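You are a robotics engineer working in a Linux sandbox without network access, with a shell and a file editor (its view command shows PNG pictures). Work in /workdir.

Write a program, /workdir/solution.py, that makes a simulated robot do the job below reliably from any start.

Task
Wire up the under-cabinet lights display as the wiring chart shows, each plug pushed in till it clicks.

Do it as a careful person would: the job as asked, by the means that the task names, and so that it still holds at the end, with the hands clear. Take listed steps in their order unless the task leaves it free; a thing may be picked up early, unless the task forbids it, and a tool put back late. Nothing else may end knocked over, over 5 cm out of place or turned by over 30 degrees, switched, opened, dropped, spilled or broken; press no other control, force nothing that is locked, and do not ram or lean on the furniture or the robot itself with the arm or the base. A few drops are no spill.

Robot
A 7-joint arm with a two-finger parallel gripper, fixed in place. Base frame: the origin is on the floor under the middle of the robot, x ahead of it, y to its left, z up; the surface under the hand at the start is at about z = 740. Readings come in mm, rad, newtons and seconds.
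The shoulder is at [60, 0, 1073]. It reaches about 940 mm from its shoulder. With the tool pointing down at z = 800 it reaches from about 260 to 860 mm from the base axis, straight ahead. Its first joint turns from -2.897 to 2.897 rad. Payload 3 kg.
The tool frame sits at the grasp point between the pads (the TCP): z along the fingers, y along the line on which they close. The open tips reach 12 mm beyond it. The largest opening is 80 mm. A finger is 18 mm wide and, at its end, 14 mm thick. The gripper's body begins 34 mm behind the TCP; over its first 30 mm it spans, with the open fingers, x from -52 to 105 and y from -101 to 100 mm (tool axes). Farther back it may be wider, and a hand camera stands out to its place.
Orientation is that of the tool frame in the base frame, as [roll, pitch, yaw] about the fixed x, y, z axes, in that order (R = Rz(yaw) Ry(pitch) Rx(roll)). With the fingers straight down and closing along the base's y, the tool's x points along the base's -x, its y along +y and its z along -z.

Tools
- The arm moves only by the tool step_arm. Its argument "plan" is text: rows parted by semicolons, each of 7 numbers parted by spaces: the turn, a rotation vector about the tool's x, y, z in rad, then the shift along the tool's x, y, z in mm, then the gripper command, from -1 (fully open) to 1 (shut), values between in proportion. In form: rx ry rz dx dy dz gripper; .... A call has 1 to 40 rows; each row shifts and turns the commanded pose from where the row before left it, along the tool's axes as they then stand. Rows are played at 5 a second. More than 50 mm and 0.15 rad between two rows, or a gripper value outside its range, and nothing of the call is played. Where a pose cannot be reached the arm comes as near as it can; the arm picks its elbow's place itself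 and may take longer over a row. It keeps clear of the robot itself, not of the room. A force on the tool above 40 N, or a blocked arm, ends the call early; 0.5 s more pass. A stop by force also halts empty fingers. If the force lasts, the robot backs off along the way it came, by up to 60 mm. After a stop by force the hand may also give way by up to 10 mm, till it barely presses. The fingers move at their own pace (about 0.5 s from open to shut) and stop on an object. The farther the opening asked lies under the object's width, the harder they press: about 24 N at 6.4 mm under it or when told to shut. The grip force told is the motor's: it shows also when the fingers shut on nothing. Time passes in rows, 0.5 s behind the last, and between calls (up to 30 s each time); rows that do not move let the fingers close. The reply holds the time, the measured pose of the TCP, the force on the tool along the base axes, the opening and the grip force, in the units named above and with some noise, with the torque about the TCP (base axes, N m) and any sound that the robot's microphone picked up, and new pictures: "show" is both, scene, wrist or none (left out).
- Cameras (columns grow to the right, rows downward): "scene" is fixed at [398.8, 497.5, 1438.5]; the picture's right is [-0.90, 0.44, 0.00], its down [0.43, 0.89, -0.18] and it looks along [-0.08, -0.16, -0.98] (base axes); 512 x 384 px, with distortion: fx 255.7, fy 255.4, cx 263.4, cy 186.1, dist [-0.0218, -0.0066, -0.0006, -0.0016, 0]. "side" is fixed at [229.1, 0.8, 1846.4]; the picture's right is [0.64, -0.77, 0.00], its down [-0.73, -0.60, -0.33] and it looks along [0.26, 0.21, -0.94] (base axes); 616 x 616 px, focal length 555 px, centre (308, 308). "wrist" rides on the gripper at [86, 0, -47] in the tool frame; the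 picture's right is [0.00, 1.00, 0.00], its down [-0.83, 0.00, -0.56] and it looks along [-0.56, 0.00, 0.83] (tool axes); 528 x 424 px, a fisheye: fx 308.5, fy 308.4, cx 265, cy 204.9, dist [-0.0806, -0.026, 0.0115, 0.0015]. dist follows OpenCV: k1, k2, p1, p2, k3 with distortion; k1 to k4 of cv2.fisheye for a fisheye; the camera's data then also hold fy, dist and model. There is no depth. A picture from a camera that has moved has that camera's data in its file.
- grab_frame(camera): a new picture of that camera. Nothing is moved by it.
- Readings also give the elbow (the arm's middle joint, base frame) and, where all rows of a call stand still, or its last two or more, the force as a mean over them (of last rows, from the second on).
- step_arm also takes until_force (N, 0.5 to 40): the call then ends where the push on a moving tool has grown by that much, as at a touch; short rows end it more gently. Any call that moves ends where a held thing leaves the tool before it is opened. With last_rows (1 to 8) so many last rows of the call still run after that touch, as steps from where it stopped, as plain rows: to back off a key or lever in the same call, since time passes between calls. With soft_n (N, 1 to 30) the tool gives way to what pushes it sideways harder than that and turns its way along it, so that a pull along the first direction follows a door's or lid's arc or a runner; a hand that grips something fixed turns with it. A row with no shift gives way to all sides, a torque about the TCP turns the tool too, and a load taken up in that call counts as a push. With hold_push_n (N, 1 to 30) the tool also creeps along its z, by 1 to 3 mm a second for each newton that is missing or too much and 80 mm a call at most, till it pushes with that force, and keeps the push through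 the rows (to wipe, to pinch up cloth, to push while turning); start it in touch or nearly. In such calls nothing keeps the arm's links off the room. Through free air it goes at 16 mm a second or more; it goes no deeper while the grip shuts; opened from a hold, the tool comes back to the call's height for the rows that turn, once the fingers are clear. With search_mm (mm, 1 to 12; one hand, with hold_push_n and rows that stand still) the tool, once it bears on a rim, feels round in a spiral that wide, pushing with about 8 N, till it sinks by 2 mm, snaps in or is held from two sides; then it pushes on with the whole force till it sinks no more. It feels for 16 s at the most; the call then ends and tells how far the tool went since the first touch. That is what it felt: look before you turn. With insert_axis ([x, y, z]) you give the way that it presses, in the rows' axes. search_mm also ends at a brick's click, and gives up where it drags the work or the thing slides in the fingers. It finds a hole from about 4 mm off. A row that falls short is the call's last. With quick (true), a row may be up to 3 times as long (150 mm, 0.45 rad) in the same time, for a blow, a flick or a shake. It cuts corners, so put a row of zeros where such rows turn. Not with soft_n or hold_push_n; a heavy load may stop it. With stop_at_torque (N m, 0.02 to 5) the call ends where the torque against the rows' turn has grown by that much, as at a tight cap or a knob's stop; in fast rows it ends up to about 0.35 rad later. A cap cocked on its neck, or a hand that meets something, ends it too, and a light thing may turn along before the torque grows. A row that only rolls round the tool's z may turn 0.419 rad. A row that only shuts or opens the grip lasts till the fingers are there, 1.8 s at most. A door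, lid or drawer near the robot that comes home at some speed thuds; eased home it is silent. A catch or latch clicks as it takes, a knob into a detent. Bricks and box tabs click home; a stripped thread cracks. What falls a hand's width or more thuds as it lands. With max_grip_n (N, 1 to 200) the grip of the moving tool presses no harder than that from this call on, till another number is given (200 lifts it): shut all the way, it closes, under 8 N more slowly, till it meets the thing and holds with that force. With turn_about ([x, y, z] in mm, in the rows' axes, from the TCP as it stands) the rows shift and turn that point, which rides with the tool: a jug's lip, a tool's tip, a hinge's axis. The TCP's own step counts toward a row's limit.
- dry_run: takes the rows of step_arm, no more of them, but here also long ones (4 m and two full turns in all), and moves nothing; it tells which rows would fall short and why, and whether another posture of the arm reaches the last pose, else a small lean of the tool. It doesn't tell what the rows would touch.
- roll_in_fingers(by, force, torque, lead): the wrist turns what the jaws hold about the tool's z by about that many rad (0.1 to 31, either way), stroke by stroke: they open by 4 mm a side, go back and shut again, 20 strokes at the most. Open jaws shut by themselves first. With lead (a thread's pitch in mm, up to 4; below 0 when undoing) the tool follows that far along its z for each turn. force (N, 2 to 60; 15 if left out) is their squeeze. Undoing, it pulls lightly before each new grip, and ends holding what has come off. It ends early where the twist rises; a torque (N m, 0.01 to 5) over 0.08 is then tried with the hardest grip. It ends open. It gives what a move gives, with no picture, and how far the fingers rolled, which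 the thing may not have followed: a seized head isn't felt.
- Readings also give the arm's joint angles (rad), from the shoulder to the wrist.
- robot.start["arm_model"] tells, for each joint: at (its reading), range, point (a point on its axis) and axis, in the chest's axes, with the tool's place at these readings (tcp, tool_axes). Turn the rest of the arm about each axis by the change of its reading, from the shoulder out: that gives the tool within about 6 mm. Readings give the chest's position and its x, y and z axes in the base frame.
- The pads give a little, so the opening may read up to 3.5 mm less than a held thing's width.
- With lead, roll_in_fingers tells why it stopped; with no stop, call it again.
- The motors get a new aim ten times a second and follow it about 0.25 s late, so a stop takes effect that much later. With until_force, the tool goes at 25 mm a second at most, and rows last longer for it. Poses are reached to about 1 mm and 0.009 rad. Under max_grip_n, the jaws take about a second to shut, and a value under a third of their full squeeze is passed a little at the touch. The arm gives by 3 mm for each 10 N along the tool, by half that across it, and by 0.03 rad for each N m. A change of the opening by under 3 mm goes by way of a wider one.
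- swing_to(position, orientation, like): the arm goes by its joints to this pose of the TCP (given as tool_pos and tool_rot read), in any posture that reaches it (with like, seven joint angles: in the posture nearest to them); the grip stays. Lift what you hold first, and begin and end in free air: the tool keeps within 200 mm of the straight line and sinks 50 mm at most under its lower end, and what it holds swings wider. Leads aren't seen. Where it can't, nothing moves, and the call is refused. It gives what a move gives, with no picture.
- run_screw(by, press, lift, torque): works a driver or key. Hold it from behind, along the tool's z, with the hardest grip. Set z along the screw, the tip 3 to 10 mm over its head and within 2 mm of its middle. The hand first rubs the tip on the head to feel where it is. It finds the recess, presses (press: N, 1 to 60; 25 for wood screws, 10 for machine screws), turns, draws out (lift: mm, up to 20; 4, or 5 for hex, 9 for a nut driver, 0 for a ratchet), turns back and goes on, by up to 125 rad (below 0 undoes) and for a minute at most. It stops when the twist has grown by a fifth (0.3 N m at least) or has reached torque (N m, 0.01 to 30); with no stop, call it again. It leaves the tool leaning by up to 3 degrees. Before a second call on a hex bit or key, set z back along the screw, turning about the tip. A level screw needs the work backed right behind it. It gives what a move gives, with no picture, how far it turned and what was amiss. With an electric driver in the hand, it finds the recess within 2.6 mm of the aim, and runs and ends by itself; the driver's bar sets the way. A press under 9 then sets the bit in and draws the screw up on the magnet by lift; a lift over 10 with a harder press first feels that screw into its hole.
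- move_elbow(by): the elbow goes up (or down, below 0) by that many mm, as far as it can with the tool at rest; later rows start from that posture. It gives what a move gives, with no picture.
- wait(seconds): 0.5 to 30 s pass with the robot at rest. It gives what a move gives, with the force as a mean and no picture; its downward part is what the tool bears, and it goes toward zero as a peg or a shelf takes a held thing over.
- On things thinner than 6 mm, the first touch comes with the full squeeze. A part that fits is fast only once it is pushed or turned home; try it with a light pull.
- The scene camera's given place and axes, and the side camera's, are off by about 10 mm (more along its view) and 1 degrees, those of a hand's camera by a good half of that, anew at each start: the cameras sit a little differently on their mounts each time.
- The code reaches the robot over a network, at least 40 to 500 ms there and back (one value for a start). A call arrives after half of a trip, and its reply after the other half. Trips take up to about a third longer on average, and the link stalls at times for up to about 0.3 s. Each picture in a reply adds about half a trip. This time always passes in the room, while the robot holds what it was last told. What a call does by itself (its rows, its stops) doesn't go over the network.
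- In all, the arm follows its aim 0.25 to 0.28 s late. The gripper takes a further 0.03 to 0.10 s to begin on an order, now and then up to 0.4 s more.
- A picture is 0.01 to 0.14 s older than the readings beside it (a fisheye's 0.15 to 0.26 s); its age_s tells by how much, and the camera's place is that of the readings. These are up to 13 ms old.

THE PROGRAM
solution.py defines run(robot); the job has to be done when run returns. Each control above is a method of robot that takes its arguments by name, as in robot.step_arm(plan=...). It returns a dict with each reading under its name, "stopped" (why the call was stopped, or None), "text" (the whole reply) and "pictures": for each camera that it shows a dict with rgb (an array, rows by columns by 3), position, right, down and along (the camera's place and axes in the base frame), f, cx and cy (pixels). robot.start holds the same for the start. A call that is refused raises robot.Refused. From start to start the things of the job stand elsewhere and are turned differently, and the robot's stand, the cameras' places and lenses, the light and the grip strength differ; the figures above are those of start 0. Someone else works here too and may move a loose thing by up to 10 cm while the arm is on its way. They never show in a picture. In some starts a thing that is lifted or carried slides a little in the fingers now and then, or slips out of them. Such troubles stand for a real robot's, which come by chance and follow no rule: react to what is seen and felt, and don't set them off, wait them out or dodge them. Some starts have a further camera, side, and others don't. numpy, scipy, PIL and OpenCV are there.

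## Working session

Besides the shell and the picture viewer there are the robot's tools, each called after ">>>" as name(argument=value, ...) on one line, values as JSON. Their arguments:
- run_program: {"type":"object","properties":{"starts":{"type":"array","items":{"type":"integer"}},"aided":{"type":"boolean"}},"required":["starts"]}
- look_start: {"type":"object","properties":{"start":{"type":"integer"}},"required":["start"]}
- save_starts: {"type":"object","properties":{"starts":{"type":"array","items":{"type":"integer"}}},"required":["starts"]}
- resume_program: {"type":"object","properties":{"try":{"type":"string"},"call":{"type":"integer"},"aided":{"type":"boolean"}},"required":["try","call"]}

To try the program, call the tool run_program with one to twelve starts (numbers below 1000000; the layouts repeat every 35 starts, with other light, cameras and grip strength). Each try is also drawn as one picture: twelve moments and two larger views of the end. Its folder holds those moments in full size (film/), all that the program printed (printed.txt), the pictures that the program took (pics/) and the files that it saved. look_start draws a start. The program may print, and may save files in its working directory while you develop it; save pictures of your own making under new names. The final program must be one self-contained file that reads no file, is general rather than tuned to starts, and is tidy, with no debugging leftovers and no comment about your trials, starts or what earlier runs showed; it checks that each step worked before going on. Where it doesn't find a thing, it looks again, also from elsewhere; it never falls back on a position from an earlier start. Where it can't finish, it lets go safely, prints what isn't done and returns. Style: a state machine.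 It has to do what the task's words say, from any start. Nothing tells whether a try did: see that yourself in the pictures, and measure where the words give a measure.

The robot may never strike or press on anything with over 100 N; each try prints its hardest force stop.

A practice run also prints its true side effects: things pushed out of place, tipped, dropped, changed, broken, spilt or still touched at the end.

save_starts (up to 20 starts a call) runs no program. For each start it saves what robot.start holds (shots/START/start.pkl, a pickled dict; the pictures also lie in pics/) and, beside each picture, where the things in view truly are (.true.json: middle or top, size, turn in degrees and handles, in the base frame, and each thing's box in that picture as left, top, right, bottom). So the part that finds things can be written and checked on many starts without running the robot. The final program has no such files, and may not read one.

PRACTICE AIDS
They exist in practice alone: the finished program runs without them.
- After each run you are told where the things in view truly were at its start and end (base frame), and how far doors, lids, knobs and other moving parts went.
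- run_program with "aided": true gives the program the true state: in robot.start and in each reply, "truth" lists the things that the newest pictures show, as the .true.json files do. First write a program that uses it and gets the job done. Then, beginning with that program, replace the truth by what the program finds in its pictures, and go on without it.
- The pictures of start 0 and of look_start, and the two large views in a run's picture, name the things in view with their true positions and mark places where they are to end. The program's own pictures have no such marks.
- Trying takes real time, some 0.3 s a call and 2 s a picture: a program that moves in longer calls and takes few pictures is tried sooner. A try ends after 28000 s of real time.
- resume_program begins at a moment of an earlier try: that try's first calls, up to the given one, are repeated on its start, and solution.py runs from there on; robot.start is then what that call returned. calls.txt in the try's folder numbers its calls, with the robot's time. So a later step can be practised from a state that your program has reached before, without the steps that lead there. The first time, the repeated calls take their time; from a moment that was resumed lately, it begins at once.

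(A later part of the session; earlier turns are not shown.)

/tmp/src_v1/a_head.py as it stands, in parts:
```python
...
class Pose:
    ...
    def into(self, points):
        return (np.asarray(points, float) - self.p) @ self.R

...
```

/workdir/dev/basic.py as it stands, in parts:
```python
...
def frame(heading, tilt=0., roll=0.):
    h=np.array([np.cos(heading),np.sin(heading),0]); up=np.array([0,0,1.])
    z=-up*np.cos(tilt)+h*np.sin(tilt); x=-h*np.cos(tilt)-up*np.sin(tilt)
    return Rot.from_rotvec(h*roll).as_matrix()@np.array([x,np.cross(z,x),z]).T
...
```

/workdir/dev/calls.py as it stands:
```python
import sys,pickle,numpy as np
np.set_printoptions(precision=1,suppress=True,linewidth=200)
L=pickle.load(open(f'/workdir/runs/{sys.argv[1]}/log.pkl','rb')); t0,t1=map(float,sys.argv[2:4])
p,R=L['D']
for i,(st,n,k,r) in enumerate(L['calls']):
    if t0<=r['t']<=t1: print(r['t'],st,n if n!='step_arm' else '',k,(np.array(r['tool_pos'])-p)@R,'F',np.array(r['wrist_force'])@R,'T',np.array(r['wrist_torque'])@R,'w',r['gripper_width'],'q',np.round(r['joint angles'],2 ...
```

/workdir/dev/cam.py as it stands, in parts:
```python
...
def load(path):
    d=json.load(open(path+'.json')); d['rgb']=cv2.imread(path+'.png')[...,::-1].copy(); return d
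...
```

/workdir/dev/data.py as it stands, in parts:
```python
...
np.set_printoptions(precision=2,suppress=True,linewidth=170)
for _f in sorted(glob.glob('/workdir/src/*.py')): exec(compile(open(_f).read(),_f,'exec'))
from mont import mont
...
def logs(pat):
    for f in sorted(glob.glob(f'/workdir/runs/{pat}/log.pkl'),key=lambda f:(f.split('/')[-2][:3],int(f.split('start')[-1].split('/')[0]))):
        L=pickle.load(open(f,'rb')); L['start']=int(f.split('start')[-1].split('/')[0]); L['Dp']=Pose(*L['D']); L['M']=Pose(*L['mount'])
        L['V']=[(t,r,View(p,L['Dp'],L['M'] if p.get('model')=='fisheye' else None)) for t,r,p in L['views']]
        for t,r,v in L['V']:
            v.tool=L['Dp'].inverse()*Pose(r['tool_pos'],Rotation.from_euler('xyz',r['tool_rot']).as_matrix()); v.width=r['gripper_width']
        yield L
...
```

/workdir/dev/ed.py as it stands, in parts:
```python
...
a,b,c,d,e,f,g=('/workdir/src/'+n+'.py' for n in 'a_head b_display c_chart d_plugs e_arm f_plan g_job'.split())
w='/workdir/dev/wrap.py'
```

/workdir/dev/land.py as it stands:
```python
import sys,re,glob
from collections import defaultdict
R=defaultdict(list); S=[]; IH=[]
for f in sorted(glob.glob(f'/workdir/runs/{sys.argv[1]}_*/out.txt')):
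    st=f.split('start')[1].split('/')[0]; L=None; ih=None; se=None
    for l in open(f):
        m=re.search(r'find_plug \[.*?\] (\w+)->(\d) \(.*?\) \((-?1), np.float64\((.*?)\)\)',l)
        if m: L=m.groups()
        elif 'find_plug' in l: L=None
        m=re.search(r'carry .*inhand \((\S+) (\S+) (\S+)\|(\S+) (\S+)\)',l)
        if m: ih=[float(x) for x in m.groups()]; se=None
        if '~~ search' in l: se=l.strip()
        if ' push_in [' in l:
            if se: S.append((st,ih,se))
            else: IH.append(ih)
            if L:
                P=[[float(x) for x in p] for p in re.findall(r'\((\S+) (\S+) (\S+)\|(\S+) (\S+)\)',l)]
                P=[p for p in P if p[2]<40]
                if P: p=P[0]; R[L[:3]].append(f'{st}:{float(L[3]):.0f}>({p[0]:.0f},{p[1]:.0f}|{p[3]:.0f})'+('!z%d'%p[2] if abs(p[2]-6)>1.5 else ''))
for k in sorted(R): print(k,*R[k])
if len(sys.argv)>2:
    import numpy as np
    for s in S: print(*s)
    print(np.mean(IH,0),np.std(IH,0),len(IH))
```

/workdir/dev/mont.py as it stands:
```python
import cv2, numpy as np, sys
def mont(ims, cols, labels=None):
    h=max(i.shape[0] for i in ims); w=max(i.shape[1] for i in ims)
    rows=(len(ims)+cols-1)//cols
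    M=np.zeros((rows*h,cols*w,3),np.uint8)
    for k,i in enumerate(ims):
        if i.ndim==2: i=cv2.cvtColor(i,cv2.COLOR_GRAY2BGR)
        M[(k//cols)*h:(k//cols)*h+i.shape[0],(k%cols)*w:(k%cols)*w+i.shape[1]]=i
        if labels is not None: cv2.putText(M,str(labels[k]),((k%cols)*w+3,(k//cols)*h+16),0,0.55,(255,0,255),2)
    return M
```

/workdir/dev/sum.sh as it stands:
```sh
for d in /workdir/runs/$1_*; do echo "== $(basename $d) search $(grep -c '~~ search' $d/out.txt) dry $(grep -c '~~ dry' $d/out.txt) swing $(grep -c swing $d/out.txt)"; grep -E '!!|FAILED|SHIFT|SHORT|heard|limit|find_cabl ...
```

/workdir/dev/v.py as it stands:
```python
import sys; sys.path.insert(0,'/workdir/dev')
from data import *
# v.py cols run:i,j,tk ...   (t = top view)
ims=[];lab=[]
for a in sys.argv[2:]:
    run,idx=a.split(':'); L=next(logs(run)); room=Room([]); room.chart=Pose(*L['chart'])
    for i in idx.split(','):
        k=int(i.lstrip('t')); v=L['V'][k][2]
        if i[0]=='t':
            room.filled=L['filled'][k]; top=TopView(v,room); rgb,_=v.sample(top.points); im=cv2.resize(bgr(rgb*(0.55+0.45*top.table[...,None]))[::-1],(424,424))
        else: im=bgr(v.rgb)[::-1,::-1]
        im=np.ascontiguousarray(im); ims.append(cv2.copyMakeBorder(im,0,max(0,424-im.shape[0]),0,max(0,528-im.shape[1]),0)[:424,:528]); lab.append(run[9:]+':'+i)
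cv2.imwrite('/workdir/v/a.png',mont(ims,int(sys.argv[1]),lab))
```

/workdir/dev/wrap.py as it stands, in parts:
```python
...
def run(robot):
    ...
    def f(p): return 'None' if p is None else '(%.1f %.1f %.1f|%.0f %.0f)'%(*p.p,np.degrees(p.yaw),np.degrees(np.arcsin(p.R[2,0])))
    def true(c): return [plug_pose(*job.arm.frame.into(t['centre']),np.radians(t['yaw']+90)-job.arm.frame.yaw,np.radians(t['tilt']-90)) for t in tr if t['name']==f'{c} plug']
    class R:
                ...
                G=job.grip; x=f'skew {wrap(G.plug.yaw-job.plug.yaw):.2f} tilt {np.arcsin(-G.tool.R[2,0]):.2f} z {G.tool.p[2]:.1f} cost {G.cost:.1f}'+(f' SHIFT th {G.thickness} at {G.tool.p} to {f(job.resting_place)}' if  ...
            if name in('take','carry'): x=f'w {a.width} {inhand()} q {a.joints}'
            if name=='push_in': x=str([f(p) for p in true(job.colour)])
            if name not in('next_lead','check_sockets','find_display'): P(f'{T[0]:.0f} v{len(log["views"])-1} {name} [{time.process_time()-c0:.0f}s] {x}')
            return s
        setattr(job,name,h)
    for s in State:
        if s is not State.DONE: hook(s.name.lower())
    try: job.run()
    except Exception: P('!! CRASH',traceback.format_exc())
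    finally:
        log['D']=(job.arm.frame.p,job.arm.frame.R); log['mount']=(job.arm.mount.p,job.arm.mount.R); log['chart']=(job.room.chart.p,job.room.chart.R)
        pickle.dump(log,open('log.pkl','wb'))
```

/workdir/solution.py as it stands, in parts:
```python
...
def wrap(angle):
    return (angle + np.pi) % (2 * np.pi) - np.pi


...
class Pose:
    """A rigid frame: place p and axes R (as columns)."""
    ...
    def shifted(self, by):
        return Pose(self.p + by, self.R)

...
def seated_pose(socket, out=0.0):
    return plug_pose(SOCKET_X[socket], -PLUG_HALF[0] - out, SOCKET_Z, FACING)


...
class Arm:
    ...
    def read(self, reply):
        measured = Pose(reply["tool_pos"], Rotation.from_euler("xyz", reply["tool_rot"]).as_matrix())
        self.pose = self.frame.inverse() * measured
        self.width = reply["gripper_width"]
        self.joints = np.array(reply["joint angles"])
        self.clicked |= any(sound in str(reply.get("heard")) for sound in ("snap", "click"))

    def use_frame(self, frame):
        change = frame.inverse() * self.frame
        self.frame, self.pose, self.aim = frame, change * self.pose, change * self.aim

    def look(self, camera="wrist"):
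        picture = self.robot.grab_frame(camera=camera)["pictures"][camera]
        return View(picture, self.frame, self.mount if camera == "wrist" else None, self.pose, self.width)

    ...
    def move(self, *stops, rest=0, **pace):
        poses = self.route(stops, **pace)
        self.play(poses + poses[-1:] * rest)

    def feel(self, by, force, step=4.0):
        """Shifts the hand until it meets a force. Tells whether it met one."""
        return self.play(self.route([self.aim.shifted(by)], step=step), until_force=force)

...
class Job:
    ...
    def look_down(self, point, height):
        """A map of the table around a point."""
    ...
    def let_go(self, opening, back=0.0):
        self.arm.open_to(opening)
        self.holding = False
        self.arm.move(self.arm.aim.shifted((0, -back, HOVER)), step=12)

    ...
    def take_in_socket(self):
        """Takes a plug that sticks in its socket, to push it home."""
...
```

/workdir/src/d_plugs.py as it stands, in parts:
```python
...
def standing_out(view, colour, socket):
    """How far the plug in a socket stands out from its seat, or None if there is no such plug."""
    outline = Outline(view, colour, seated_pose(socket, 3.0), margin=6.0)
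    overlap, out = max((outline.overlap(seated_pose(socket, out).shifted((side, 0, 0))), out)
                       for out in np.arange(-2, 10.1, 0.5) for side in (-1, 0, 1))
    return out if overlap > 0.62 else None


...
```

>>> run_program(starts=[5,11,12,14,16,17,18,20,21,22], aided=true)

```text
start 5: the program ran to its end; ended at 565 s after 375 calls; force stops 0; side effects: none; picture: runs/015_start5/film.png
truly, at the start (base frame, mm): black lead middle [255.0, 227.0, 743.0]; black plug middle [339.0, 158.0, 746.0], turned -149.0 degrees; black plug middle [277.0, 121.0, 746.0], turned -149.0 degrees; green lead middle [555.0, 310.0, 743.0]; green plug middle [592.0, 208.0, 746.0], turned -179.0 degrees; green plug middle [520.0, 207.0, 746.0], turned -179.0 degrees; red lead middle [492.0, -556.0, 743.0]; red plug middle [429.0, -467.0, 746.0], turned 16.0 degrees; red plug middle [498.0, -447.0, 746.0], turned 16.0 degrees; yellow lead middle [271.0, 330.0, 744.0]; yellow plug middle [322.0, 234.0, 746.0], turned -172.0 degrees; yellow plug middle [251.0, 222.0, 747.0], turned -171.0 degrees; blue lead middle [361.0, -495.0, 743.0]; blue plug middle [321.0, -394.0, 746.0], turned 2.0 degrees; blue plug middle [392.0, -391.0, 746.0], turned 2.0 degrees; wiring chart middle [645.0, -176.0, 873.0], turned -81.0 degrees
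truly, at the end (base frame, mm): black lead middle [316.0, 142.0, 763.0]; black plug middle [416.0, 175.0, 785.0], turned -90.0 degrees; black plug middle [416.0, 111.0, 785.0], turned -90.0 degrees; green lead middle [316.0, 38.0, 763.0]; green plug middle [416.0, 62.0, 785.0], turned -91.0 degrees; green plug middle [416.0, 8.0, 785.0], turned -90.0 degrees; red lead middle [331.0, -147.0, 761.0]; red plug middle [416.0, -37.0, 784.0], turned -90.0 degrees; red plug middle [416.0, -254.0, 785.0], turned -90.0 degrees; yellow lead middle [329.0, -135.0, 766.0]; yellow plug middle [416.0, -188.0, 785.0], turned -90.0 degrees; yellow plug middle [416.0, -82.0, 785.0], turned -91.0 degrees; blue lead middle [327.0, -223.0, 762.0]; blue plug middle [416.0, -127.0, 785.0], turned -89.0 degrees; blue plug middle [416.0, -320.0, 785.0], turned -90.0 degrees; wiring chart middle [645.0, -176.0, 873.0], turned -81.0 degrees

start 11: the program ran to its end; ended at 638 s after 372 calls; force stops 0; side effects: none; picture: runs/015_start11/film.png
truly, at the start (base frame, mm): black lead middle [85.0, 682.0, 743.0]; black plug middle [142.0, 589.0, 746.0], turned -168.0 degrees; black plug middle [72.0, 574.0, 746.0], turned -168.0 degrees; green lead middle [220.0, 789.0, 743.0]; green plug middle [329.0, 777.0, 746.0], turned -116.0 degrees; green plug middle [298.0, 712.0, 746.0], turned -116.0 degrees; red lead middle [830.0, 158.0, 743.0]; red plug middle [721.0, 164.0, 746.0], turned 68.0 degrees; red plug middle [748.0, 231.0, 746.0], turned 68.0 degrees; yellow lead middle [4.0, 518.0, 743.0]; yellow plug middle [113.0, 517.0, 746.0], turned -110.0 degrees; yellow plug middle [88.0, 449.0, 746.0], turned -110.0 degrees; blue lead middle [658.0,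 20.0, 743.0]; blue plug middle [549.0, 23.0, 746.0], turned 69.0 degrees; blue plug middle [575.0, 90.0, 746.0], turned 69.0 degrees
truly, at the end (base frame, mm): black lead middle [159.0, 429.0, 763.0]; black plug middle [206.0, 524.0, 785.0], turned -45.0 degrees; black plug middle [251.0, 479.0, 785.0], turned -45.0 degrees; green lead middle [237.0, 352.0, 763.0]; green plug middle [286.0, 443.0, 785.0], turned -45.0 degrees; green plug middle [324.0, 406.0, 785.0], turned -45.0 degrees; red lead middle [373.0, 237.0, 761.0]; red plug middle [356.0, 374.0, 785.0], turned -45.0 degrees; red plug middle [509.0, 220.0, 785.0], turned -45.0 degrees; yellow lead middle [357.0, 233.0, 762.0]; yellow plug middle [387.0, 342.0, 785.0], turned -45.0 degrees; yellow plug middle [462.0, 267.0, 785.0], turned -45.0 degrees; blue lead middle [424.0, 179.0, 762.0]; blue plug middle [419.0, 310.0, 785.0], turned -44.0 degrees; blue plug middle [556.0, 174.0, 785.0], turned -45.0 degrees; wiring chart middle [562.0, 587.0, 873.0], turned -29.0 degrees

start 12: the program ran to its end; ended at 610 s after 372 calls; force stops 0; side effects: none; picture: runs/015_start12/film.png
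truly, at the start (base frame, mm): black lead middle [181.0, 682.0, 743.0]; black plug middle [242.0, 592.0, 746.0], turned -165.0 degrees; black plug middle [172.0, 573.0, 746.0], turned -165.0 degrees; green lead middle [371.0, 718.0, 743.0]; green plug middle [445.0, 638.0, 746.0], turned -156.0 degrees; green plug middle [379.0, 609.0, 746.0], turned -156.0 degrees; red lead middle [862.0, 25.0, 743.0]; red plug middle [753.0, 25.0, 746.0], turned 71.0 degrees; red plug middle [776.0, 93.0, 746.0], turned 71.0 degrees; yellow lead middle [113.0, 507.0, 743.0]; yellow plug middle [218.0, 478.0, 746.0], turned -125.0 degrees; yellow plug middle [177.0, 419.0, 746.0], turned -125.0 degrees; blue lead middle [671.0, -96.0, 743.0]; blue plug middle [616.0, -2.0, 746.0], turned 11.0 degrees; blue plug middle [687.0, 11.0, 746.0], turned 11.0 degrees
truly, at the end (base frame, mm): black lead middle [265.0, 394.0, 763.0]; black plug middle [312.0, 488.0, 785.0], turned -45.0 degrees; black plug middle [357.0, 443.0, 785.0], turned -45.0 degrees; green lead middle [342.0, 317.0, 764.0]; green plug middle [392.0, 408.0, 785.0], turned -45.0 degrees; green plug middle [430.0, 370.0, 785.0], turned -45.0 degrees; red lead middle [479.0, 201.0, 761.0]; red plug middle [461.0, 338.0, 784.0], turned -45.0 degrees; red plug middle [615.0, 185.0, 785.0], turned -45.0 degrees; yellow lead middle [462.0, 198.0, 761.0]; yellow plug middle [493.0, 306.0, 784.0], turned -45.0 degrees; yellow plug middle [568.0, 231.0, 784.0], turned -45.0 degrees; blue lead middle [530.0, 143.0, 762.0]; blue plug middle [525.0, 275.0, 784.0], turned -45.0 degrees; blue plug middle [662.0, 138.0, 785.0], turned -45.0 degrees; wiring chart middle [731.0, 450.0, 873.0], turned -59.0 degrees

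start 14: the program ran to its end; ended at 680 s after 406 calls; force stops 0; side effects: none; picture: runs/015_start14/film.png
truly, at the start (base frame, mm): black lead middle [381.0, 337.0, 745.0]; black plug middle [357.0, 229.0, 746.0], turned 145.0 degrees; black plug middle [297.0, 270.0, 746.0], turned 145.0 degrees; green lead middle [649.0, 505.0, 743.0]; green plug middle [701.0, 409.0, 746.0], turned -171.0 degrees; green plug middle [629.0, 397.0, 746.0], turned -171.0 degrees; red lead middle [517.0, -465.0, 743.0]; red plug middle [475.0, -364.0, 747.0], turned 3.0 degrees; red plug middle [547.0, -360.0, 746.0], turned 3.0 degrees; yellow lead middle [322.0, 454.0, 743.0]; yellow plug middle [374.0, 358.0, 746.0], turned -171.0 degrees; yellow plug middle [303.0, 347.0, 746.0], turned -171.0 degrees; blue lead middle [459.0, -344.0, 743.0]; blue plug middle [381.0, -268.0, 746.0], turned 27.0 degrees; blue plug middle [445.0, -236.0, 746.0], turned 27.0 degrees; wiring chart middle [712.0, -41.0, 873.0], turned -100.0 degrees
truly, at the end (base frame, mm): black lead middle [366.0, 237.0, 763.0]; black plug middle [466.0, 275.0, 785.0], turned -90.0 degrees; black plug middle [466.0, 211.0, 785.0], turned -90.0 degrees; green lead middle [366.0, 137.0, 762.0]; green plug middle [465.0, 162.0, 784.0], turned -91.0 degrees; green plug middle [466.0, 108.0, 785.0], turned -90.0 degrees; red lead middle [381.0, -47.0, 761.0]; red plug middle [466.0, 63.0, 785.0], turned -89.0 degrees; red plug middle [465.0, -154.0, 784.0], turned -90.0 degrees; yellow lead middle [379.0, -35.0, 765.0]; yellow plug middle [466.0, -88.0, 784.0], turned -90.0 degrees; yellow plug middle [466.0, 18.0, 785.0], turned -90.0 degrees; blue lead middle [377.0,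 -123.0, 761.0]; blue plug middle [466.0, -27.0, 785.0], turned -90.0 degrees; blue plug middle [466.0, -220.0, 785.0], turned -90.0 degrees; wiring chart middle [712.0, -41.0, 873.0], turned -100.0 degrees

start 16: the program ran to its end; ended at 625 s after 370 calls; force stops 0; side effects: none; picture: runs/015_start16/film.png
truly, at the start (base frame, mm): black lead middle [384.0, 186.0, 743.0]; black plug middle [380.0, 86.0, 746.0], turned 158.0 degrees; black plug middle [313.0, 113.0, 746.0], turned 158.0 degrees; green lead middle [653.0, 253.0, 743.0]; green plug middle [674.0, 146.0, 746.0], turned 172.0 degrees; green plug middle [603.0, 156.0, 746.0], turned 172.0 degrees; red lead middle [513.0, -593.0, 743.0]; red plug middle [488.0, -487.0, 746.0], turned -6.0 degrees; red plug middle [559.0, -494.0, 746.0], turned -6.0 degrees; yellow lead middle [473.0, 322.0, 743.0]; yellow plug middle [448.0, 215.0, 747.0], turned 148.0 degrees; yellow plug middle [387.0, 254.0, 747.0], turned 148.0 degrees; blue lead middle [313.0, -523.0, 743.0]; blue plug middle [299.0, -415.0, 746.0], turned -12.0 degrees; blue plug middle [369.0, -430.0, 746.0], turned -12.0 degrees
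truly, at the end (base frame, mm): black lead middle [375.0, 96.0, 763.0]; black plug middle [466.0, 125.0, 785.0], turned -90.0 degrees; black plug middle [466.0, 62.0, 785.0], turned -90.0 degrees; green lead middle [366.0, -12.0, 762.0]; green plug middle [466.0, 12.0, 785.0], turned -90.0 degrees; green plug middle [466.0, -42.0, 785.0], turned -90.0 degrees; red lead middle [381.0, -196.0, 761.0]; red plug middle [466.0, -87.0, 785.0], turned -90.0 degrees; red plug middle [466.0, -304.0, 785.0], turned -90.0 degrees; yellow lead middle [367.0, -186.0, 763.0]; yellow plug middle [466.0, -132.0, 785.0], turned -90.0 degrees; yellow plug middle [466.0, -238.0, 785.0], turned -90.0 degrees; blue lead middle [377.0, -273.0, 762.0]; blue plug middle [466.0, -177.0, 785.0], turned -90.0 degrees; blue plug middle [466.0, -370.0, 785.0], turned -90.0 degrees; wiring chart middle [723.0, -214.0, 873.0], turned -101.0 degrees

start 17: the program ran to its end; ended at 624 s after 387 calls; force stops 0; side effects: none; picture: runs/015_start17/film.png
truly, at the start (base frame, mm): black lead middle [125.0, 612.0, 743.0]; black plug middle [213.0, 546.0, 746.0], turned -146.0 degrees; black plug middle [153.0, 507.0, 747.0], turned -145.0 degrees; green lead middle [204.0, 680.0, 743.0]; green plug middle [313.0, 683.0, 746.0], turned -107.0 degrees; green plug middle [292.0, 615.0, 746.0], turned -107.0 degrees; red lead middle [876.0, 62.0, 743.0]; red plug middle [774.0, 102.0, 746.0], turned 49.0 degrees; red plug middle [821.0, 157.0, 746.0], turned 49.0 degrees; yellow lead middle [163.0, 537.0, 743.0]; yellow plug middle [228.0, 449.0, 746.0], turned -163.0 degrees; yellow plug middle [159.0, 428.0, 746.0], turned -162.0 degrees; blue lead middle [707.0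, 14.0, 743.0]; blue plug middle [601.0, -10.0, 746.0], turned 83.0 degrees; blue plug middle [610.0, 61.0, 746.0], turned 83.0 degrees
truly, at the end (base frame, mm): black lead middle [239.0, 360.0, 762.0]; black plug middle [321.0, 408.0, 785.0], turned -137.0 degrees; black plug middle [276.0, 453.0, 786.0], turned -45.0 degrees; green lead middle [307.0, 282.0, 762.0]; green plug middle [356.0, 373.0, 785.0], turned -45.0 degrees; green plug middle [394.0, 335.0, 785.0], turned -45.0 degrees; red lead middle [444.0, 167.0, 761.0]; red plug middle [426.0, 303.0, 785.0], turned -45.0 degrees; red plug middle [580.0, 150.0, 785.0], turned -45.0 degrees; yellow lead middle [433.0, 174.0, 765.0]; yellow plug middle [533.0, 196.0, 785.0], turned -45.0 degrees; yellow plug middle [458.0, 271.0, 785.0], turned -45.0 degrees; blue lead middle [494.0, 109.0, 763.0]; blue plug middle [490.0, 239.0, 785.0], turned -45.0 degrees; blue plug middle [626.0, 103.0, 785.0], turned -45.0 degrees; wiring chart middle [638.0, 519.0, 873.0], turned -30.0 degrees

start 18: the program ran to its end; ended at 694 s after 411 calls; force stops 0; side effects: none; picture: runs/015_start18/film.png
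truly, at the start (base frame, mm): black lead middle [474.0, 342.0, 743.0]; black plug middle [492.0, 235.0, 746.0], turned 170.0 degrees; black plug middle [421.0, 247.0, 746.0], turned 170.0 degrees; green lead middle [624.0, 242.0, 743.0]; green plug middle [697.0, 160.0, 746.0], turned -158.0 degrees; green plug middle [630.0, 133.0, 746.0], turned -158.0 degrees; red lead middle [552.0, -577.0, 743.0]; red plug middle [566.0, -468.0, 746.0], turned -26.0 degrees; red plug middle [631.0, -500.0, 746.0], turned -26.0 degrees; yellow lead middle [400.0, 214.0, 743.0]; yellow plug middle [414.0, 105.0, 746.0], turned 168.0 degrees; yellow plug middle [343.0, 120.0, 746.0], turned 168.0 degrees; blue lead middle [292.0, -523.0, 743.0]; blue plug middle [316.0, -416.0, 746.0], turned -32.0 degrees; blue plug middle [377.0, -454.0, 746.0], turned -32.0 degrees
truly, at the end (base frame, mm): black lead middle [374.0, 101.0, 764.0]; black plug middle [466.0, 61.0, 785.0], turned -90.0 degrees; black plug middle [466.0, 125.0, 785.0], turned -90.0 degrees; green lead middle [366.0, -15.0, 763.0]; green plug middle [466.0, 11.0, 785.0], turned -88.0 degrees; green plug middle [466.0, -42.0, 785.0], turned -90.0 degrees; red lead middle [382.0, -196.0, 762.0]; red plug middle [466.0, -87.0, 785.0], turned -90.0 degrees; red plug middle [466.0, -304.0, 785.0], turned -90.0 degrees; yellow lead middle [379.0, -184.0, 765.0]; yellow plug middle [466.0, -238.0, 785.0], turned -90.0 degrees; yellow plug middle [466.0, -132.0, 785.0], turned -90.0 degrees; blue lead middle [376.0, -273.0, 763.0]; blue plug middle [466.0, -177.0, 785.0], turned -90.0 degrees; blue plug middle [466.0, -370.0, 785.0], turned -90.0 degrees; wiring chart middle [706.0, -125.0, 873.0], turned -92.0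 degrees

start 20: the program ran to its end; ended at 550 s after 370 calls; force stops 0; side effects: none; picture: runs/015_start20/film.png
truly, at the start (base frame, mm): black lead middle [156.0, 649.0, 743.0]; black plug middle [249.0, 591.0, 746.0], turned -141.0 degrees; black plug middle [192.0, 546.0, 746.0], turned -141.0 degrees; green lead middle [304.0, 738.0, 743.0]; green plug middle [373.0, 653.0, 746.0], turned -160.0 degrees; green plug middle [306.0, 629.0, 746.0], turned -160.0 degrees; red lead middle [853.0, 23.0, 743.0]; red plug middle [763.0, 85.0, 746.0], turned 36.0 degrees; red plug middle [821.0, 128.0, 746.0], turned 36.0 degrees; yellow lead middle [146.0, 440.0, 743.0]; yellow plug middle [255.0, 425.0, 746.0], turned -117.0 degrees; yellow plug middle [221.0, 361.0, 746.0], turned -117.0 degrees; blue lead middle [650.0, -13.0, 743.0]; blue plug middle [562.0, 51.0, 746.0], turned 34.0 degrees; blue plug middle [622.0, 92.0, 746.0], turned 34.0 degrees; wiring chart middle [703.0, 391.0, 873.0], turned -48.0 degrees
truly, at the end (base frame, mm): black lead middle [265.0, 394.0, 761.0]; black plug middle [312.0, 488.0, 784.0], turned -45.0 degrees; black plug middle [356.0, 443.0, 784.0], turned -45.0 degrees; green lead middle [342.0, 317.0, 763.0]; green plug middle [392.0, 408.0, 785.0], turned -45.0 degrees; green plug middle [429.0, 370.0, 785.0], turned -46.0 degrees; red lead middle [479.0, 202.0, 762.0]; red plug middle [462.0, 338.0, 785.0], turned -45.0 degrees; red plug middle [615.0, 185.0, 785.0], turned -45.0 degrees; yellow lead middle [463.0, 198.0, 763.0]; yellow plug middle [493.0, 307.0, 785.0], turned -45.0 degrees; yellow plug middle [568.0, 232.0, 785.0], turned -45.0 degrees; blue lead middle [530.0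, 144.0, 762.0]; blue plug middle [525.0, 275.0, 784.0], turned -45.0 degrees; blue plug middle [662.0, 138.0, 785.0], turned -45.0 degrees; wiring chart middle [703.0, 391.0, 873.0], turned -48.0 degrees

start 21: the program ran to its end; ended at 647 s after 365 calls; force stops 0; side effects: none; picture: runs/015_start21/film.png
truly, at the start (base frame, mm): black lead middle [91.0, 638.0, 743.0]; black plug middle [172.0, 564.0, 746.0], turned -151.0 degrees; black plug middle [109.0, 530.0, 746.0], turned -151.0 degrees; green lead middle [201.0, 713.0, 743.0]; green plug middle [276.0, 634.0, 746.0], turned -156.0 degrees; green plug middle [211.0, 604.0, 746.0], turned -156.0 degrees; red lead middle [833.0, 179.0, 743.0]; red plug middle [726.0, 162.0, 746.0], turned 80.0 degrees; red plug middle [739.0, 233.0, 746.0], turned 80.0 degrees; yellow lead middle [177.0, 462.0, 743.0]; yellow plug middle [273.0, 410.0, 746.0], turned -138.0 degrees; yellow plug middle [220.0, 362.0, 746.0], turned -138.0 degrees; blue lead middle [743.0, -14.0, 743.0]; blue plug middle [641.0, 25.0, 746.0], turned 50.0 degrees; blue plug middle [688.0, 80.0, 746.0], turned 50.0 degrees; wiring chart middle [575.0, 522.0, 873.0], turned -27.0 degrees
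truly, at the end (base frame, mm): black lead middle [195.0, 394.0, 762.0]; black plug middle [241.0, 488.0, 784.0], turned -45.0 degrees; black plug middle [286.0, 443.0, 785.0], turned -45.0 degrees; green lead middle [271.0, 318.0, 763.0]; green plug middle [321.0, 408.0, 785.0], turned -45.0 degrees; green plug middle [359.0, 370.0, 785.0], turned -45.0 degrees; red lead middle [408.0, 201.0, 760.0]; red plug middle [391.0, 338.0, 785.0], turned -45.0 degrees; red plug middle [543.0, 184.0, 784.0], turned -45.0 degrees; yellow lead middle [392.0, 198.0, 762.0]; yellow plug middle [423.0, 307.0, 785.0], turned -45.0 degrees; yellow plug middle [497.0, 231.0, 784.0], turned -45.0 degrees; blue lead middle [459.0, 144.0, 763.0]; blue plug middle [454.0, 275.0, 785.0], turned -45.0 degrees; blue plug middle [591.0, 138.0, 785.0], turned -46.0 degrees; wiring chart middle [575.0, 522.0, 873.0], turned -27.0 degrees

start 22: the program ran to its end; ended at 606 s after 389 calls; force stops 0; side effects: none; picture: runs/015_start22/film.png
truly, at the start (base frame, mm): black lead middle [535.0, 337.0, 744.0]; black plug middle [565.0, 232.0, 746.0], turned 177.0 degrees; black plug middle [493.0, 236.0, 746.0], turned 177.0 degrees; green lead middle [572.0, 339.0, 743.0]; green plug middle [604.0, 234.0, 746.0], turned 178.0 degrees; green plug middle [532.0, 237.0, 746.0], turned 178.0 degrees; red lead middle [530.0, -596.0, 743.0]; red plug middle [512.0, -488.0, 746.0], turned -10.0 degrees; red plug middle [583.0, -500.0, 746.0], turned -10.0 degrees; yellow lead middle [335.0, 243.0, 743.0]; yellow plug middle [370.0, 139.0, 746.0], turned 179.0 degrees; yellow plug middle [298.0, 140.0, 746.0], turned 179.0 degrees; blue lead middle [375.0,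 -488.0, 743.0]; blue plug middle [336.0, -387.0, 746.0], turned 1.0 degrees; blue plug middle [408.0, -385.0, 746.0], turned 1.0 degrees; wiring chart middle [704.0, -17.0, 873.0], turned -91.0 degrees
truly, at the end (base frame, mm): black lead middle [376.0, 55.0, 796.0]; black plug middle [464.0, 124.0, 785.0], turned -87.0 degrees; black plug middle [466.0, 61.0, 785.0], turned -90.0 degrees; green lead middle [372.0, -22.0, 764.0]; green plug middle [466.0, -42.0, 785.0], turned -90.0 degrees; green plug middle [466.0, 11.0, 785.0], turned -90.0 degrees; red lead middle [381.0, -197.0, 761.0]; red plug middle [466.0, -87.0, 785.0], turned -90.0 degrees; red plug middle [466.0, -304.0, 785.0], turned -90.0 degrees; yellow lead middle [367.0, -186.0, 762.0]; yellow plug middle [466.0, -132.0, 785.0], turned -90.0 degrees; yellow plug middle [466.0, -238.0, 785.0], turned -90.0 degrees; blue lead middle [377.0, -273.0, 762.0]; blue plug middle [466.0, -177.0, 785.0], turned -90.0 degrees; blue plug middle [466.0, -370.0, 785.0], turned -90.0 degrees; wiring chart middle [704.0, -17.0, 873.0], turned -91.0 degrees
```

```bash
cd /workdir && bash dev/sum.sh 015 150 | cut -c1-150 | head -80
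```

```text
== 015_start11 search 2 dry 0 swing 5
== 015_start12 search 1 dry 0 swing 3
== 015_start14 search 1 dry 0 swing 2
== 015_start16 search 2 dry 0 swing 2
== 015_start17 search 1 dry 0 swing 2
== 015_start18 search 3 dry 0 swing 3
546 v56 choose_shift [2s] skew 0.30 tilt 0.30 z 15.0 cost 4.6 SHIFT th 4.0 at [-54.9 -49.4 15. ] to (-41.6 -75.6 6.4|25 0)
== 015_start20 search 0 dry 0 swing 3
== 015_start21 search 1 dry 0 swing 4
== 015_start22 search 0 dry 0 swing 2
== 015_start5 search 3 dry 0 swing 2
```

```bash
cd /workdir && tail -18 runs/015_start22/out.txt | cut -c1-180; tail -16 runs/015_start17/out.txt | cut -c1-180; ls runs/015_start22/film | head -20
```

```text
460 v52 choose_grip [0s] skew 0.00 tilt 0.12 z 15.6 cost 0.0
467 v53 take [0s] w 11.8 inhand (-0.9 0.2 -0.3|-0 1) q [ 0.3  0.2  0.2  2.9  0.  -0.1 -0.3]
471 v53 carry [0s] w 11.9 inhand (0.1 -0.3 0.2|1 1) q [ 0.3  0.3 -0.1  2.7 -0.3  0.   0.6]
478 v53 push_in [0s] ['(0.4 -13.9 44.7|90 1)', '(64.4 -13.9 44.7|90 0)']
486 v55 look_at_sockets [7s] [(2, 1, 209, 4.3), (2, -1, -81, 4.2)]
500 v57 find_plug [2s] green->0 (-112.1 51.0 6.4|3 0) None {'black'} CHOOSE_GRIP err (-0.5 0.2 -0.7|-0 -0)
508 v57 choose_grip [0s] skew 0.00 tilt 0.12 z 15.6 cost 0.1
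516 v58 take [0s] w 12.3 inhand (-0.9 -0.4 0.0|-0 1) q [ 1.   0.5 -0.5  2.2  0.2  0.5  1.9]
532 v58 bring_lead [0s] 
538 v58 carry [0s] w 12.2 inhand (-0.5 0.7 0.6|1 1) q [ 0.5  0.3 -0.3  2.7  0.9  0.1 -0.7]
545 v58 push_in [0s] ['(-11.7 -126.9 6.7|130 -1)', '(114.4 -14.0 44.7|90 1)']
556 v61 find_plug [1s] green->2 (-11.3 -126.9 6.3|131 0) (-1, np.float64(-81.0)) {'black'} CHOOSE_GRIP err (0.3 0.3 0.4|-1 -1)
562 v61 choose_grip [0s] skew 0.00 tilt 0.04 z 15.0 cost 0.7
570 v62 take [0s] w 12.2 inhand (1.5 0.4 -0.2|0 -0) q [ 1.2  0.2 -0.5  2.9  1.   0.1 -1. ]
577 v62 carry [0s] w 12.2 inhand (0.9 0.0 0.4|1 -0) q [ 0.8  0.3 -0.7  2.7  0.9  0.2 -0.8]
583 v62 push_in [0s] ['(167.4 -14.0 44.7|90 1)', '(114.4 -14.0 44.7|90 1)']
606 v67 finish [0s] 
!! Done: all leads are plugged in as the chart shows.
479 v50 push_in [0s] ['(65.4 -13.9 44.7|-2 1)', '(1.8 -14.0 45.7|90 -2)']
488 v52 look_at_sockets [7s] [(7, 1, 579, 6.7), (7, -1, 229, 12.4)]
508 v55 find_plug [2s] yellow->1 (-31.5 -51.6 6.4|-20 0) None {'black'} CHOOSE_GRIP err (0.5 1.1 -0.8|0 -0)
515 v55 choose_grip [0s] skew 0.55 tilt 0.33 z 16.9 cost 4.3
524 v56 take [0s] w 12.0 inhand (4.7 0.5 0.1|1 1) q [ 2.2  0.6 -0.8  2.4  0.2  0.5  1.8]
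544 v56 bring_lead [0s] 
551 v56 carry [0s] w 12.0 inhand (4.7 0.5 0.5|0 1) q [ 1.9 -1.4 -1.9  2.4 -1.9  1.   0.5]
557 v56 push_in [0s] ['(365.2 -13.7 44.7|90 0)', '(552.7 -120.3 5.7|30 0)']
   swing [ 0.7  0.  -0.1  2.4  0.   0.7 -0.2]
571 v58 find_plug [1s] yellow->7 (551.6 -121.2 6.4|31 -0) (1, np.float64(579.0)) {'black'} CHOOSE_GRIP err (1.4 0.2 -0.8|-1 0)
576 v58 choose_grip [0s] skew 0.37 tilt 0.12 z 15.6 cost 1.0
584 v59 take [0s] w 12.1 inhand (0.8 -0.2 -0.5|-1 0) q [ 0.2  0.5 -0.1  2.4  0.3  0.2 -0.4]
593 v59 carry [0s] w 12.1 inhand (1.1 0.4 -0.5|-1 -0) q [ 0.5  0.3  0.1  2.6  0.1  0.1 -0.3]
600 v59 push_in [0s] ['(365.2 -13.7 44.7|90 0)', '(259.1 -13.7 44.7|90 0)']
624 v64 finish [0s] 
!! Done: all leads are plugged in as the chart shows.
00_0s.png
01_18s.png
02_53s.png
03_80s.png
04_105s.png
05_135s.png
06_199s.png
07_247s.png
08_307s.png
09_382s.png
10_536s.png
11_606s.png
```

View /workdir/runs/015_start22/film.png

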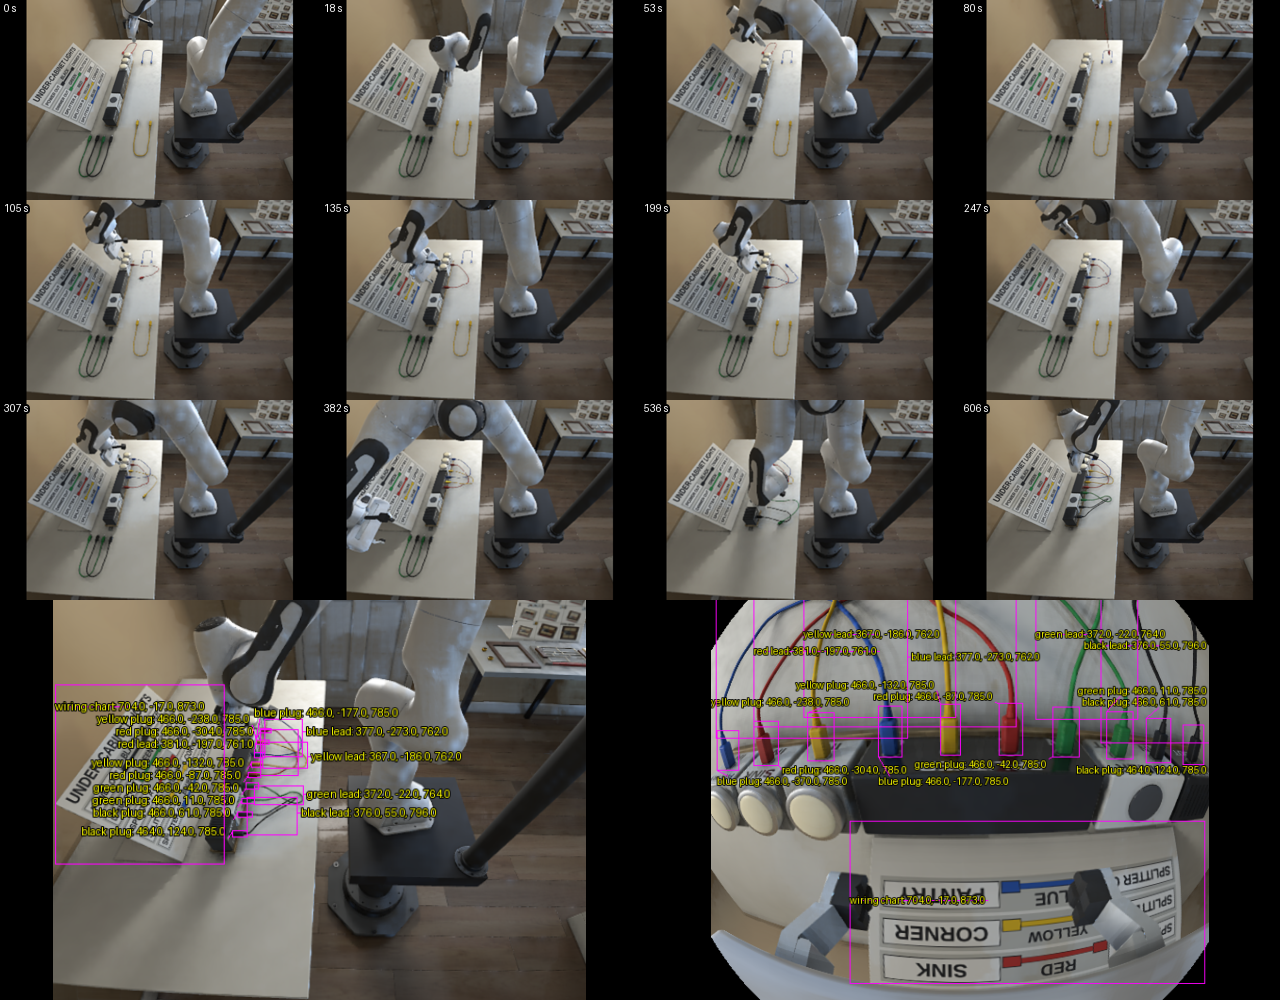

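```bash
cd /workdir && python3 dev/v.py 3 015_start22:55,61,63,64,65 015_start17:61 && python3 - <<'E'
import sys; sys.path.insert(0,'dev')
from data import *
L=next(logs('015_start22')); D=L['Dp']
for k in range(59,68):
    t,r,v=L['V'][k]
    print(k,t,[(D.into(x['centre']).round(1).tolist(),round(x['yaw'],1),round(x['tilt'],1)) for x in r['truth'] if x['name']=='black plug'], standing_out(v,'black',0) if k>62 else '')
print([x for x in r['truth'] if x['name']=='black plug'][0])
E
python3 dev/calls.py 015_start22 568 584
```

```text
59 check_sockets green [([0.4, -13.9, 44.7], -90.0, 91), ([64.4, -13.9, 44.7], -90.0, 90)] 
60 find_plug green [([0.4, -13.9, 44.7], -90.0, 91), ([64.4, -13.9, 44.7], -90.0, 90)] 
61 find_plug green [([0.4, -13.9, 44.7], -90.0, 91), ([64.4, -13.9, 44.7], -90.0, 90)] 
62 take green [([0.4, -13.9, 44.7], -90.0, 91), ([64.4, -13.9, 44.7], -90.0, 90)] 
63 check_sockets green [([1.4, -15.9, 44.7], -87.0, 90), ([64.4, -13.9, 44.7], -90.0, 90)] 2.0
64 check_sockets green [([1.4, -15.9, 44.7], -87.0, 90), ([64.4, -13.9, 44.7], -90.0, 90)] -2.0
65 check_sockets green [([1.4, -15.9, 44.7], -87.0, 90), ([64.4, -13.9, 44.7], -90.0, 90)] 2.0
66 check_sockets green [([1.4, -15.9, 44.7], -87.0, 90), ([64.4, -13.9, 44.7], -90.0, 90)] None
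67 check_sockets green [([1.4, -15.9, 44.7], -87.0, 90), ([64.4, -13.9, 44.7], -90.0, 90)] None
{'name': 'black plug', 'centre': [464.0, 124.0, 785.0], 'size': [13.0, 13.0, 48.0], 'yaw': -87.0, 'tilt': 90, 'foot_top_z': [778.0, 792.0]}
568.9 take  {} [  -9.2 -128.4   15. ] F [-0.1  0.6  0.1] T [-0.  0.  0.] w 12.2 q [1.02, 0.37, -0.29, 2.73, 1.51, 0.09, -1.46] 
570.3 take  {} [  -8.8 -128.7   50.6] F [ 0.1  0.3 -1. ] T [-0.  0. -0.] w 12.2 q [1.16, 0.2, -0.48, 2.87, 1.04, 0.1, -1.05] 
575.1 carry  {} [167.4 -35.5  53.6] F [-2.5 -0.4 -0.3] T [ 0.  -0.   0.1] w 12.2 q [0.76, 0.32, -0.66, 2.7, 0.93, 0.22, -0.79] 
575.9 carry  {} [167.4 -35.4  53.9] F [-1.9 -0.5  1.2] T [ 0. -0.  0.] w 12.2 q [0.76, 0.32, -0.67, 2.7, 0.93, 0.22, -0.79] 
576.8 carry  {} [168.2 -35.4  53. ] F [-3.4  0.   0.5] T [0. 0. 0.] w 12.2 q [0.75, 0.33, -0.66, 2.7, 0.94, 0.22, -0.8] 
580.6 push_in  {'until_force': 14.0} [167.4 -18.2  53.5] F [-1.1  0.   0.1] T [-0.  0. -0.] w 12.2 q [0.75, 0.36, -0.67, 2.65, 0.91, 0.25, -0.77] stopped in row 16: the force on the tool changed by as much 
581.6 push_in  {} [168.1 -18.2  52.4] F [-2.7 -0.5  0.4] T [0.  0.  0.1] w 21.3 q [0.74, 0.36, -0.65, 2.64, 0.92, 0.26, -0.78] 
582.9 push_in  {} [168.2 -25.7  86.8] F [-0.9 -1.3 -0.4] T [ 0. -0. -0.] w 21.1 q [0.95, 0.22, -0.92, 2.73, 0.63, 0.28, -0.56] 
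```

View /workdir/v/a.png

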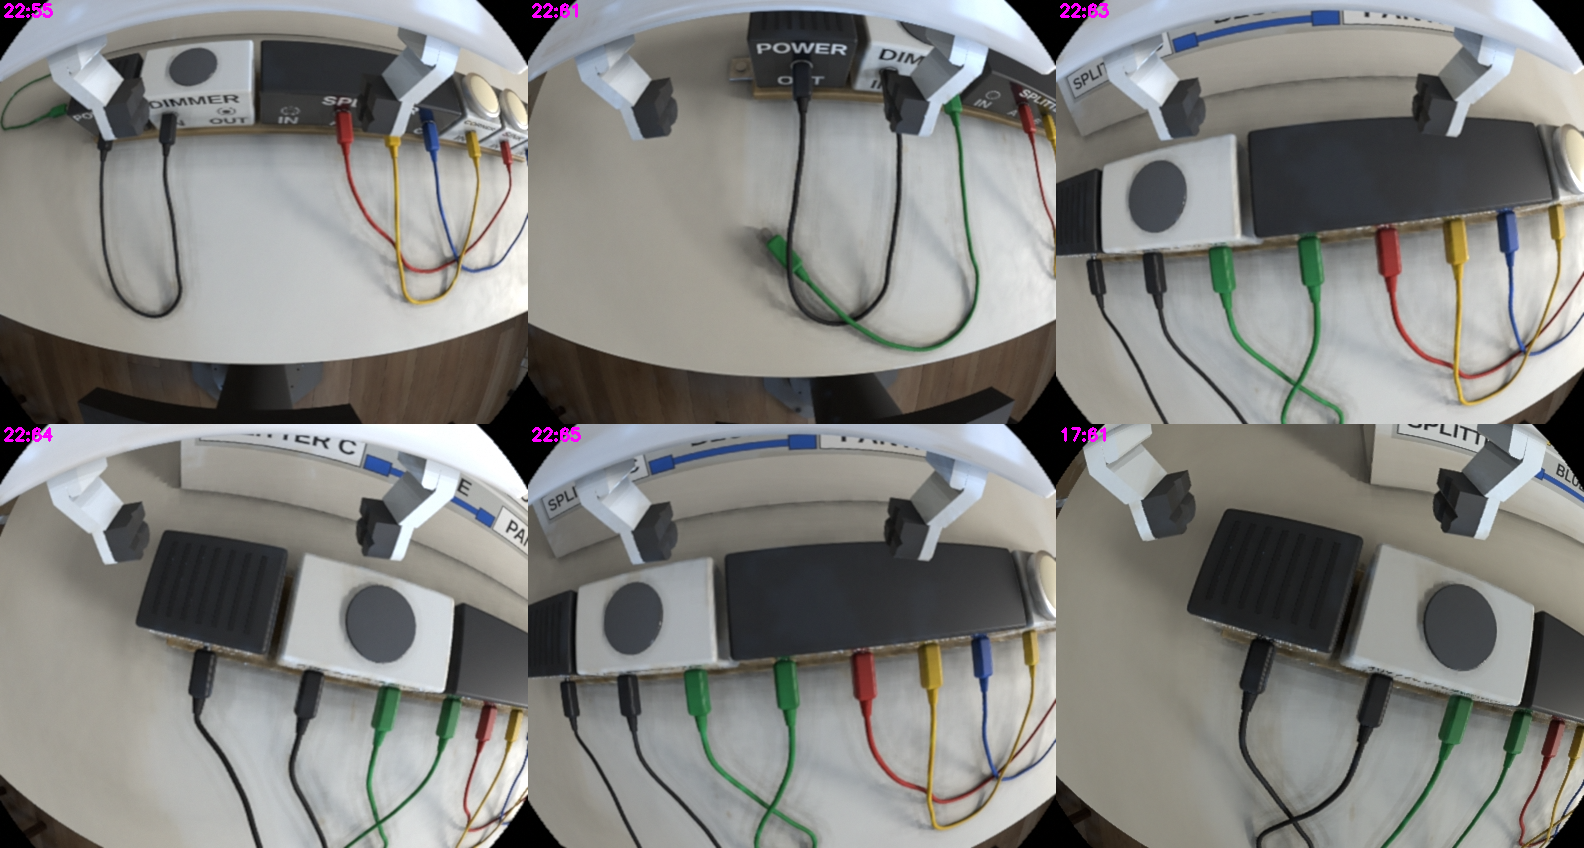

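```bash
cd /workdir && tail -3 runs/015_start22/calls.txt | cut -c1-150; python3 dev/land.py 015 | cut -c1-330; cat > dev/mkresume.py <<'E'
import sys,pickle,glob
# mkresume.py RUN BODYFILE : solution.py = src + wrapper with restored state; BODYFILE defines go(job,P,true,f,last)
run,body=sys.argv[1:3]
L=pickle.load(open(f'/workdir/runs/{run}/log.pkl','rb'))
s=''.join(open(f).read() for f in sorted(glob.glob('/workdir/src/*.py')))
w=open('/workdir/dev/wrap.py').read()
P=lambda k:f'Pose({L[k][0].tolist()},np.array({L[k][1].tolist()}))'
w=w.replace("    try: job.run()",f"""    job.arm.use_frame({P('D')}); job.arm.mount={P('mount')}; job.room.chart={P('chart')}; job.room.cameras=[np.array([0,0,2000.])]
    job.wiring={{"black":(0,1),"green":(2,3),"red":(4,8),"yellow":(5,7),"blue":(6,9)}}
    try: go(job,P,true,f,last)""")
open('/workdir/solution.py','w').write(s+w+open(body).read())
E
cat > dev/r1.py <<'E'
def go(job,P,true,f,last):
    arm=job.arm; job.room.filled=set(range(1,10))
    job.look_down((60,-110),250)
    job.colour,job.socket,job.plug='black',0,seated_pose(0,2).shifted((1,0,0))
    job.take_in_socket(); P('taken',[f(p) for p in true('black')])
    arm.clicked=False
    arm.feel((0,9,0),14.0,step=1.4); P('pushed',arm.clicked,f(arm.pose),[f(p) for p in true('black')],last[0]['text'][:600])
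    job.let_go(21,back=8); P('released',[f(p) for p in true('black')])
    job.room.filled=set(range(9))
    job.look_down((496,-10),215)
    job.colour,job.socket,job.plug='blue',9,seated_pose(9,0)
    job.take_in_socket(); arm.look()
    for i in range(14):
        arm.move(arm.aim.shifted((0,-0.7,0)),rest=3); P(i,f(arm.pose),arm.frame.R.T@last[0]['wrist_force'],last[0].get('heard'),[f(p) for p in true('blue') if p.p[0]>450])
    for i in range(18):
        arm.move(arm.aim.shifted((0,0.7,0)),rest=3); P(i,f(arm.pose),arm.frame.R.T@last[0]['wrist_force'],last[0].get('heard'),[f(p) for p in true('blue') if p.p[0]>450])
    job.let_go(21,back=8)
E
python3 dev/mkresume.py 015_start22 dev/r1.py
```

```text
387 602.2 s grab_frame
388 602.9 s dry_run
389 605.7 s step_arm
('yellow', '7', '1') 18:579>(566,-101|35)
```

>>> resume_program(try="015_start22", call=389, aided=true)

```text
start 22: the program ran to its end; ended at 616 s after 7 calls; force stops 0; side effects: none; picture: runs/016_start22/film.png
truly, at the start (base frame, mm): black lead middle [535.0, 337.0, 744.0]; black plug middle [565.0, 232.0, 746.0], turned 177.0 degrees; black plug middle [493.0, 236.0, 746.0], turned 177.0 degrees; green lead middle [572.0, 339.0, 743.0]; green plug middle [604.0, 234.0, 746.0], turned 178.0 degrees; green plug middle [532.0, 237.0, 746.0], turned 178.0 degrees; red lead middle [530.0, -596.0, 743.0]; red plug middle [512.0, -488.0, 746.0], turned -10.0 degrees; red plug middle [583.0, -500.0, 746.0], turned -10.0 degrees; yellow lead middle [335.0, 243.0, 743.0]; yellow plug middle [370.0, 139.0, 746.0], turned 179.0 degrees; yellow plug middle [298.0, 140.0, 746.0], turned 179.0 degrees; blue lead middle [375.0, -488.0, 743.0]; blue plug middle [336.0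, -387.0, 746.0], turned 1.0 degrees; blue plug middle [408.0, -385.0, 746.0], turned 1.0 degrees; wiring chart middle [704.0, -17.0, 873.0], turned -91.0 degrees
truly, at the end (base frame, mm): black lead middle [376.0, 55.0, 796.0]; black plug middle [464.0, 124.0, 785.0], turned -87.0 degrees; black plug middle [466.0, 61.0, 785.0], turned -90.0 degrees; green lead middle [372.0, -22.0, 764.0]; green plug middle [466.0, -42.0, 785.0], turned -90.0 degrees; green plug middle [466.0, 11.0, 785.0], turned -90.0 degrees; red lead middle [381.0, -197.0, 761.0]; red plug middle [466.0, -87.0, 785.0], turned -90.0 degrees; red plug middle [466.0, -304.0, 785.0], turned -90.0 degrees; yellow lead middle [367.0, -186.0, 762.0]; yellow plug middle [466.0, -132.0, 785.0], turned -90.0 degrees; yellow plug middle [466.0, -238.0, 785.0], turned -90.0 degrees; blue lead middle [377.0, -273.0, 762.0]; blue plug middle [466.0, -177.0, 785.0], turned -90.0 degrees; blue plug middle [466.0, -370.0, 785.0], turned -90.0 degrees; wiring chart middle [704.0, -17.0, 873.0], turned -91.0 degrees
```

```bash
cd /workdir && cat $(ls -d runs/016* | tail -1)/out.txt | cut -c1-260
```

```text
616 v0 take_in_socket FAILED black at (2.3 -15.6 29.5|-90 -7) 20.6 ['(1.4 -15.9 44.7|93 0)', '(64.4 -13.9 44.7|90 0)'] [ 0.7  0.4 -0.2  2.6  0.7  0.  -0.2]
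!! CRASH Traceback (most recent call last):
  File "solution.py", line 1661, in run
    try: go(job,P,true,f,last)
         ~~^^^^^^^^^^^^^^^^^^^
  File "solution.py", line 1670, in go
    job.take_in_socket(); P('taken',[f(p) for p in true('black')])
    ~~~~~~~~~~~~~~~~~~^^
  File "solution.py", line 1639, in h
    try: s=g()
           ~^^
  File "solution.py", line 1567, in take_in_socket
    raise Trouble("the hand met something on its way down")
<run_path>.Trouble: the hand met something on its way down
```

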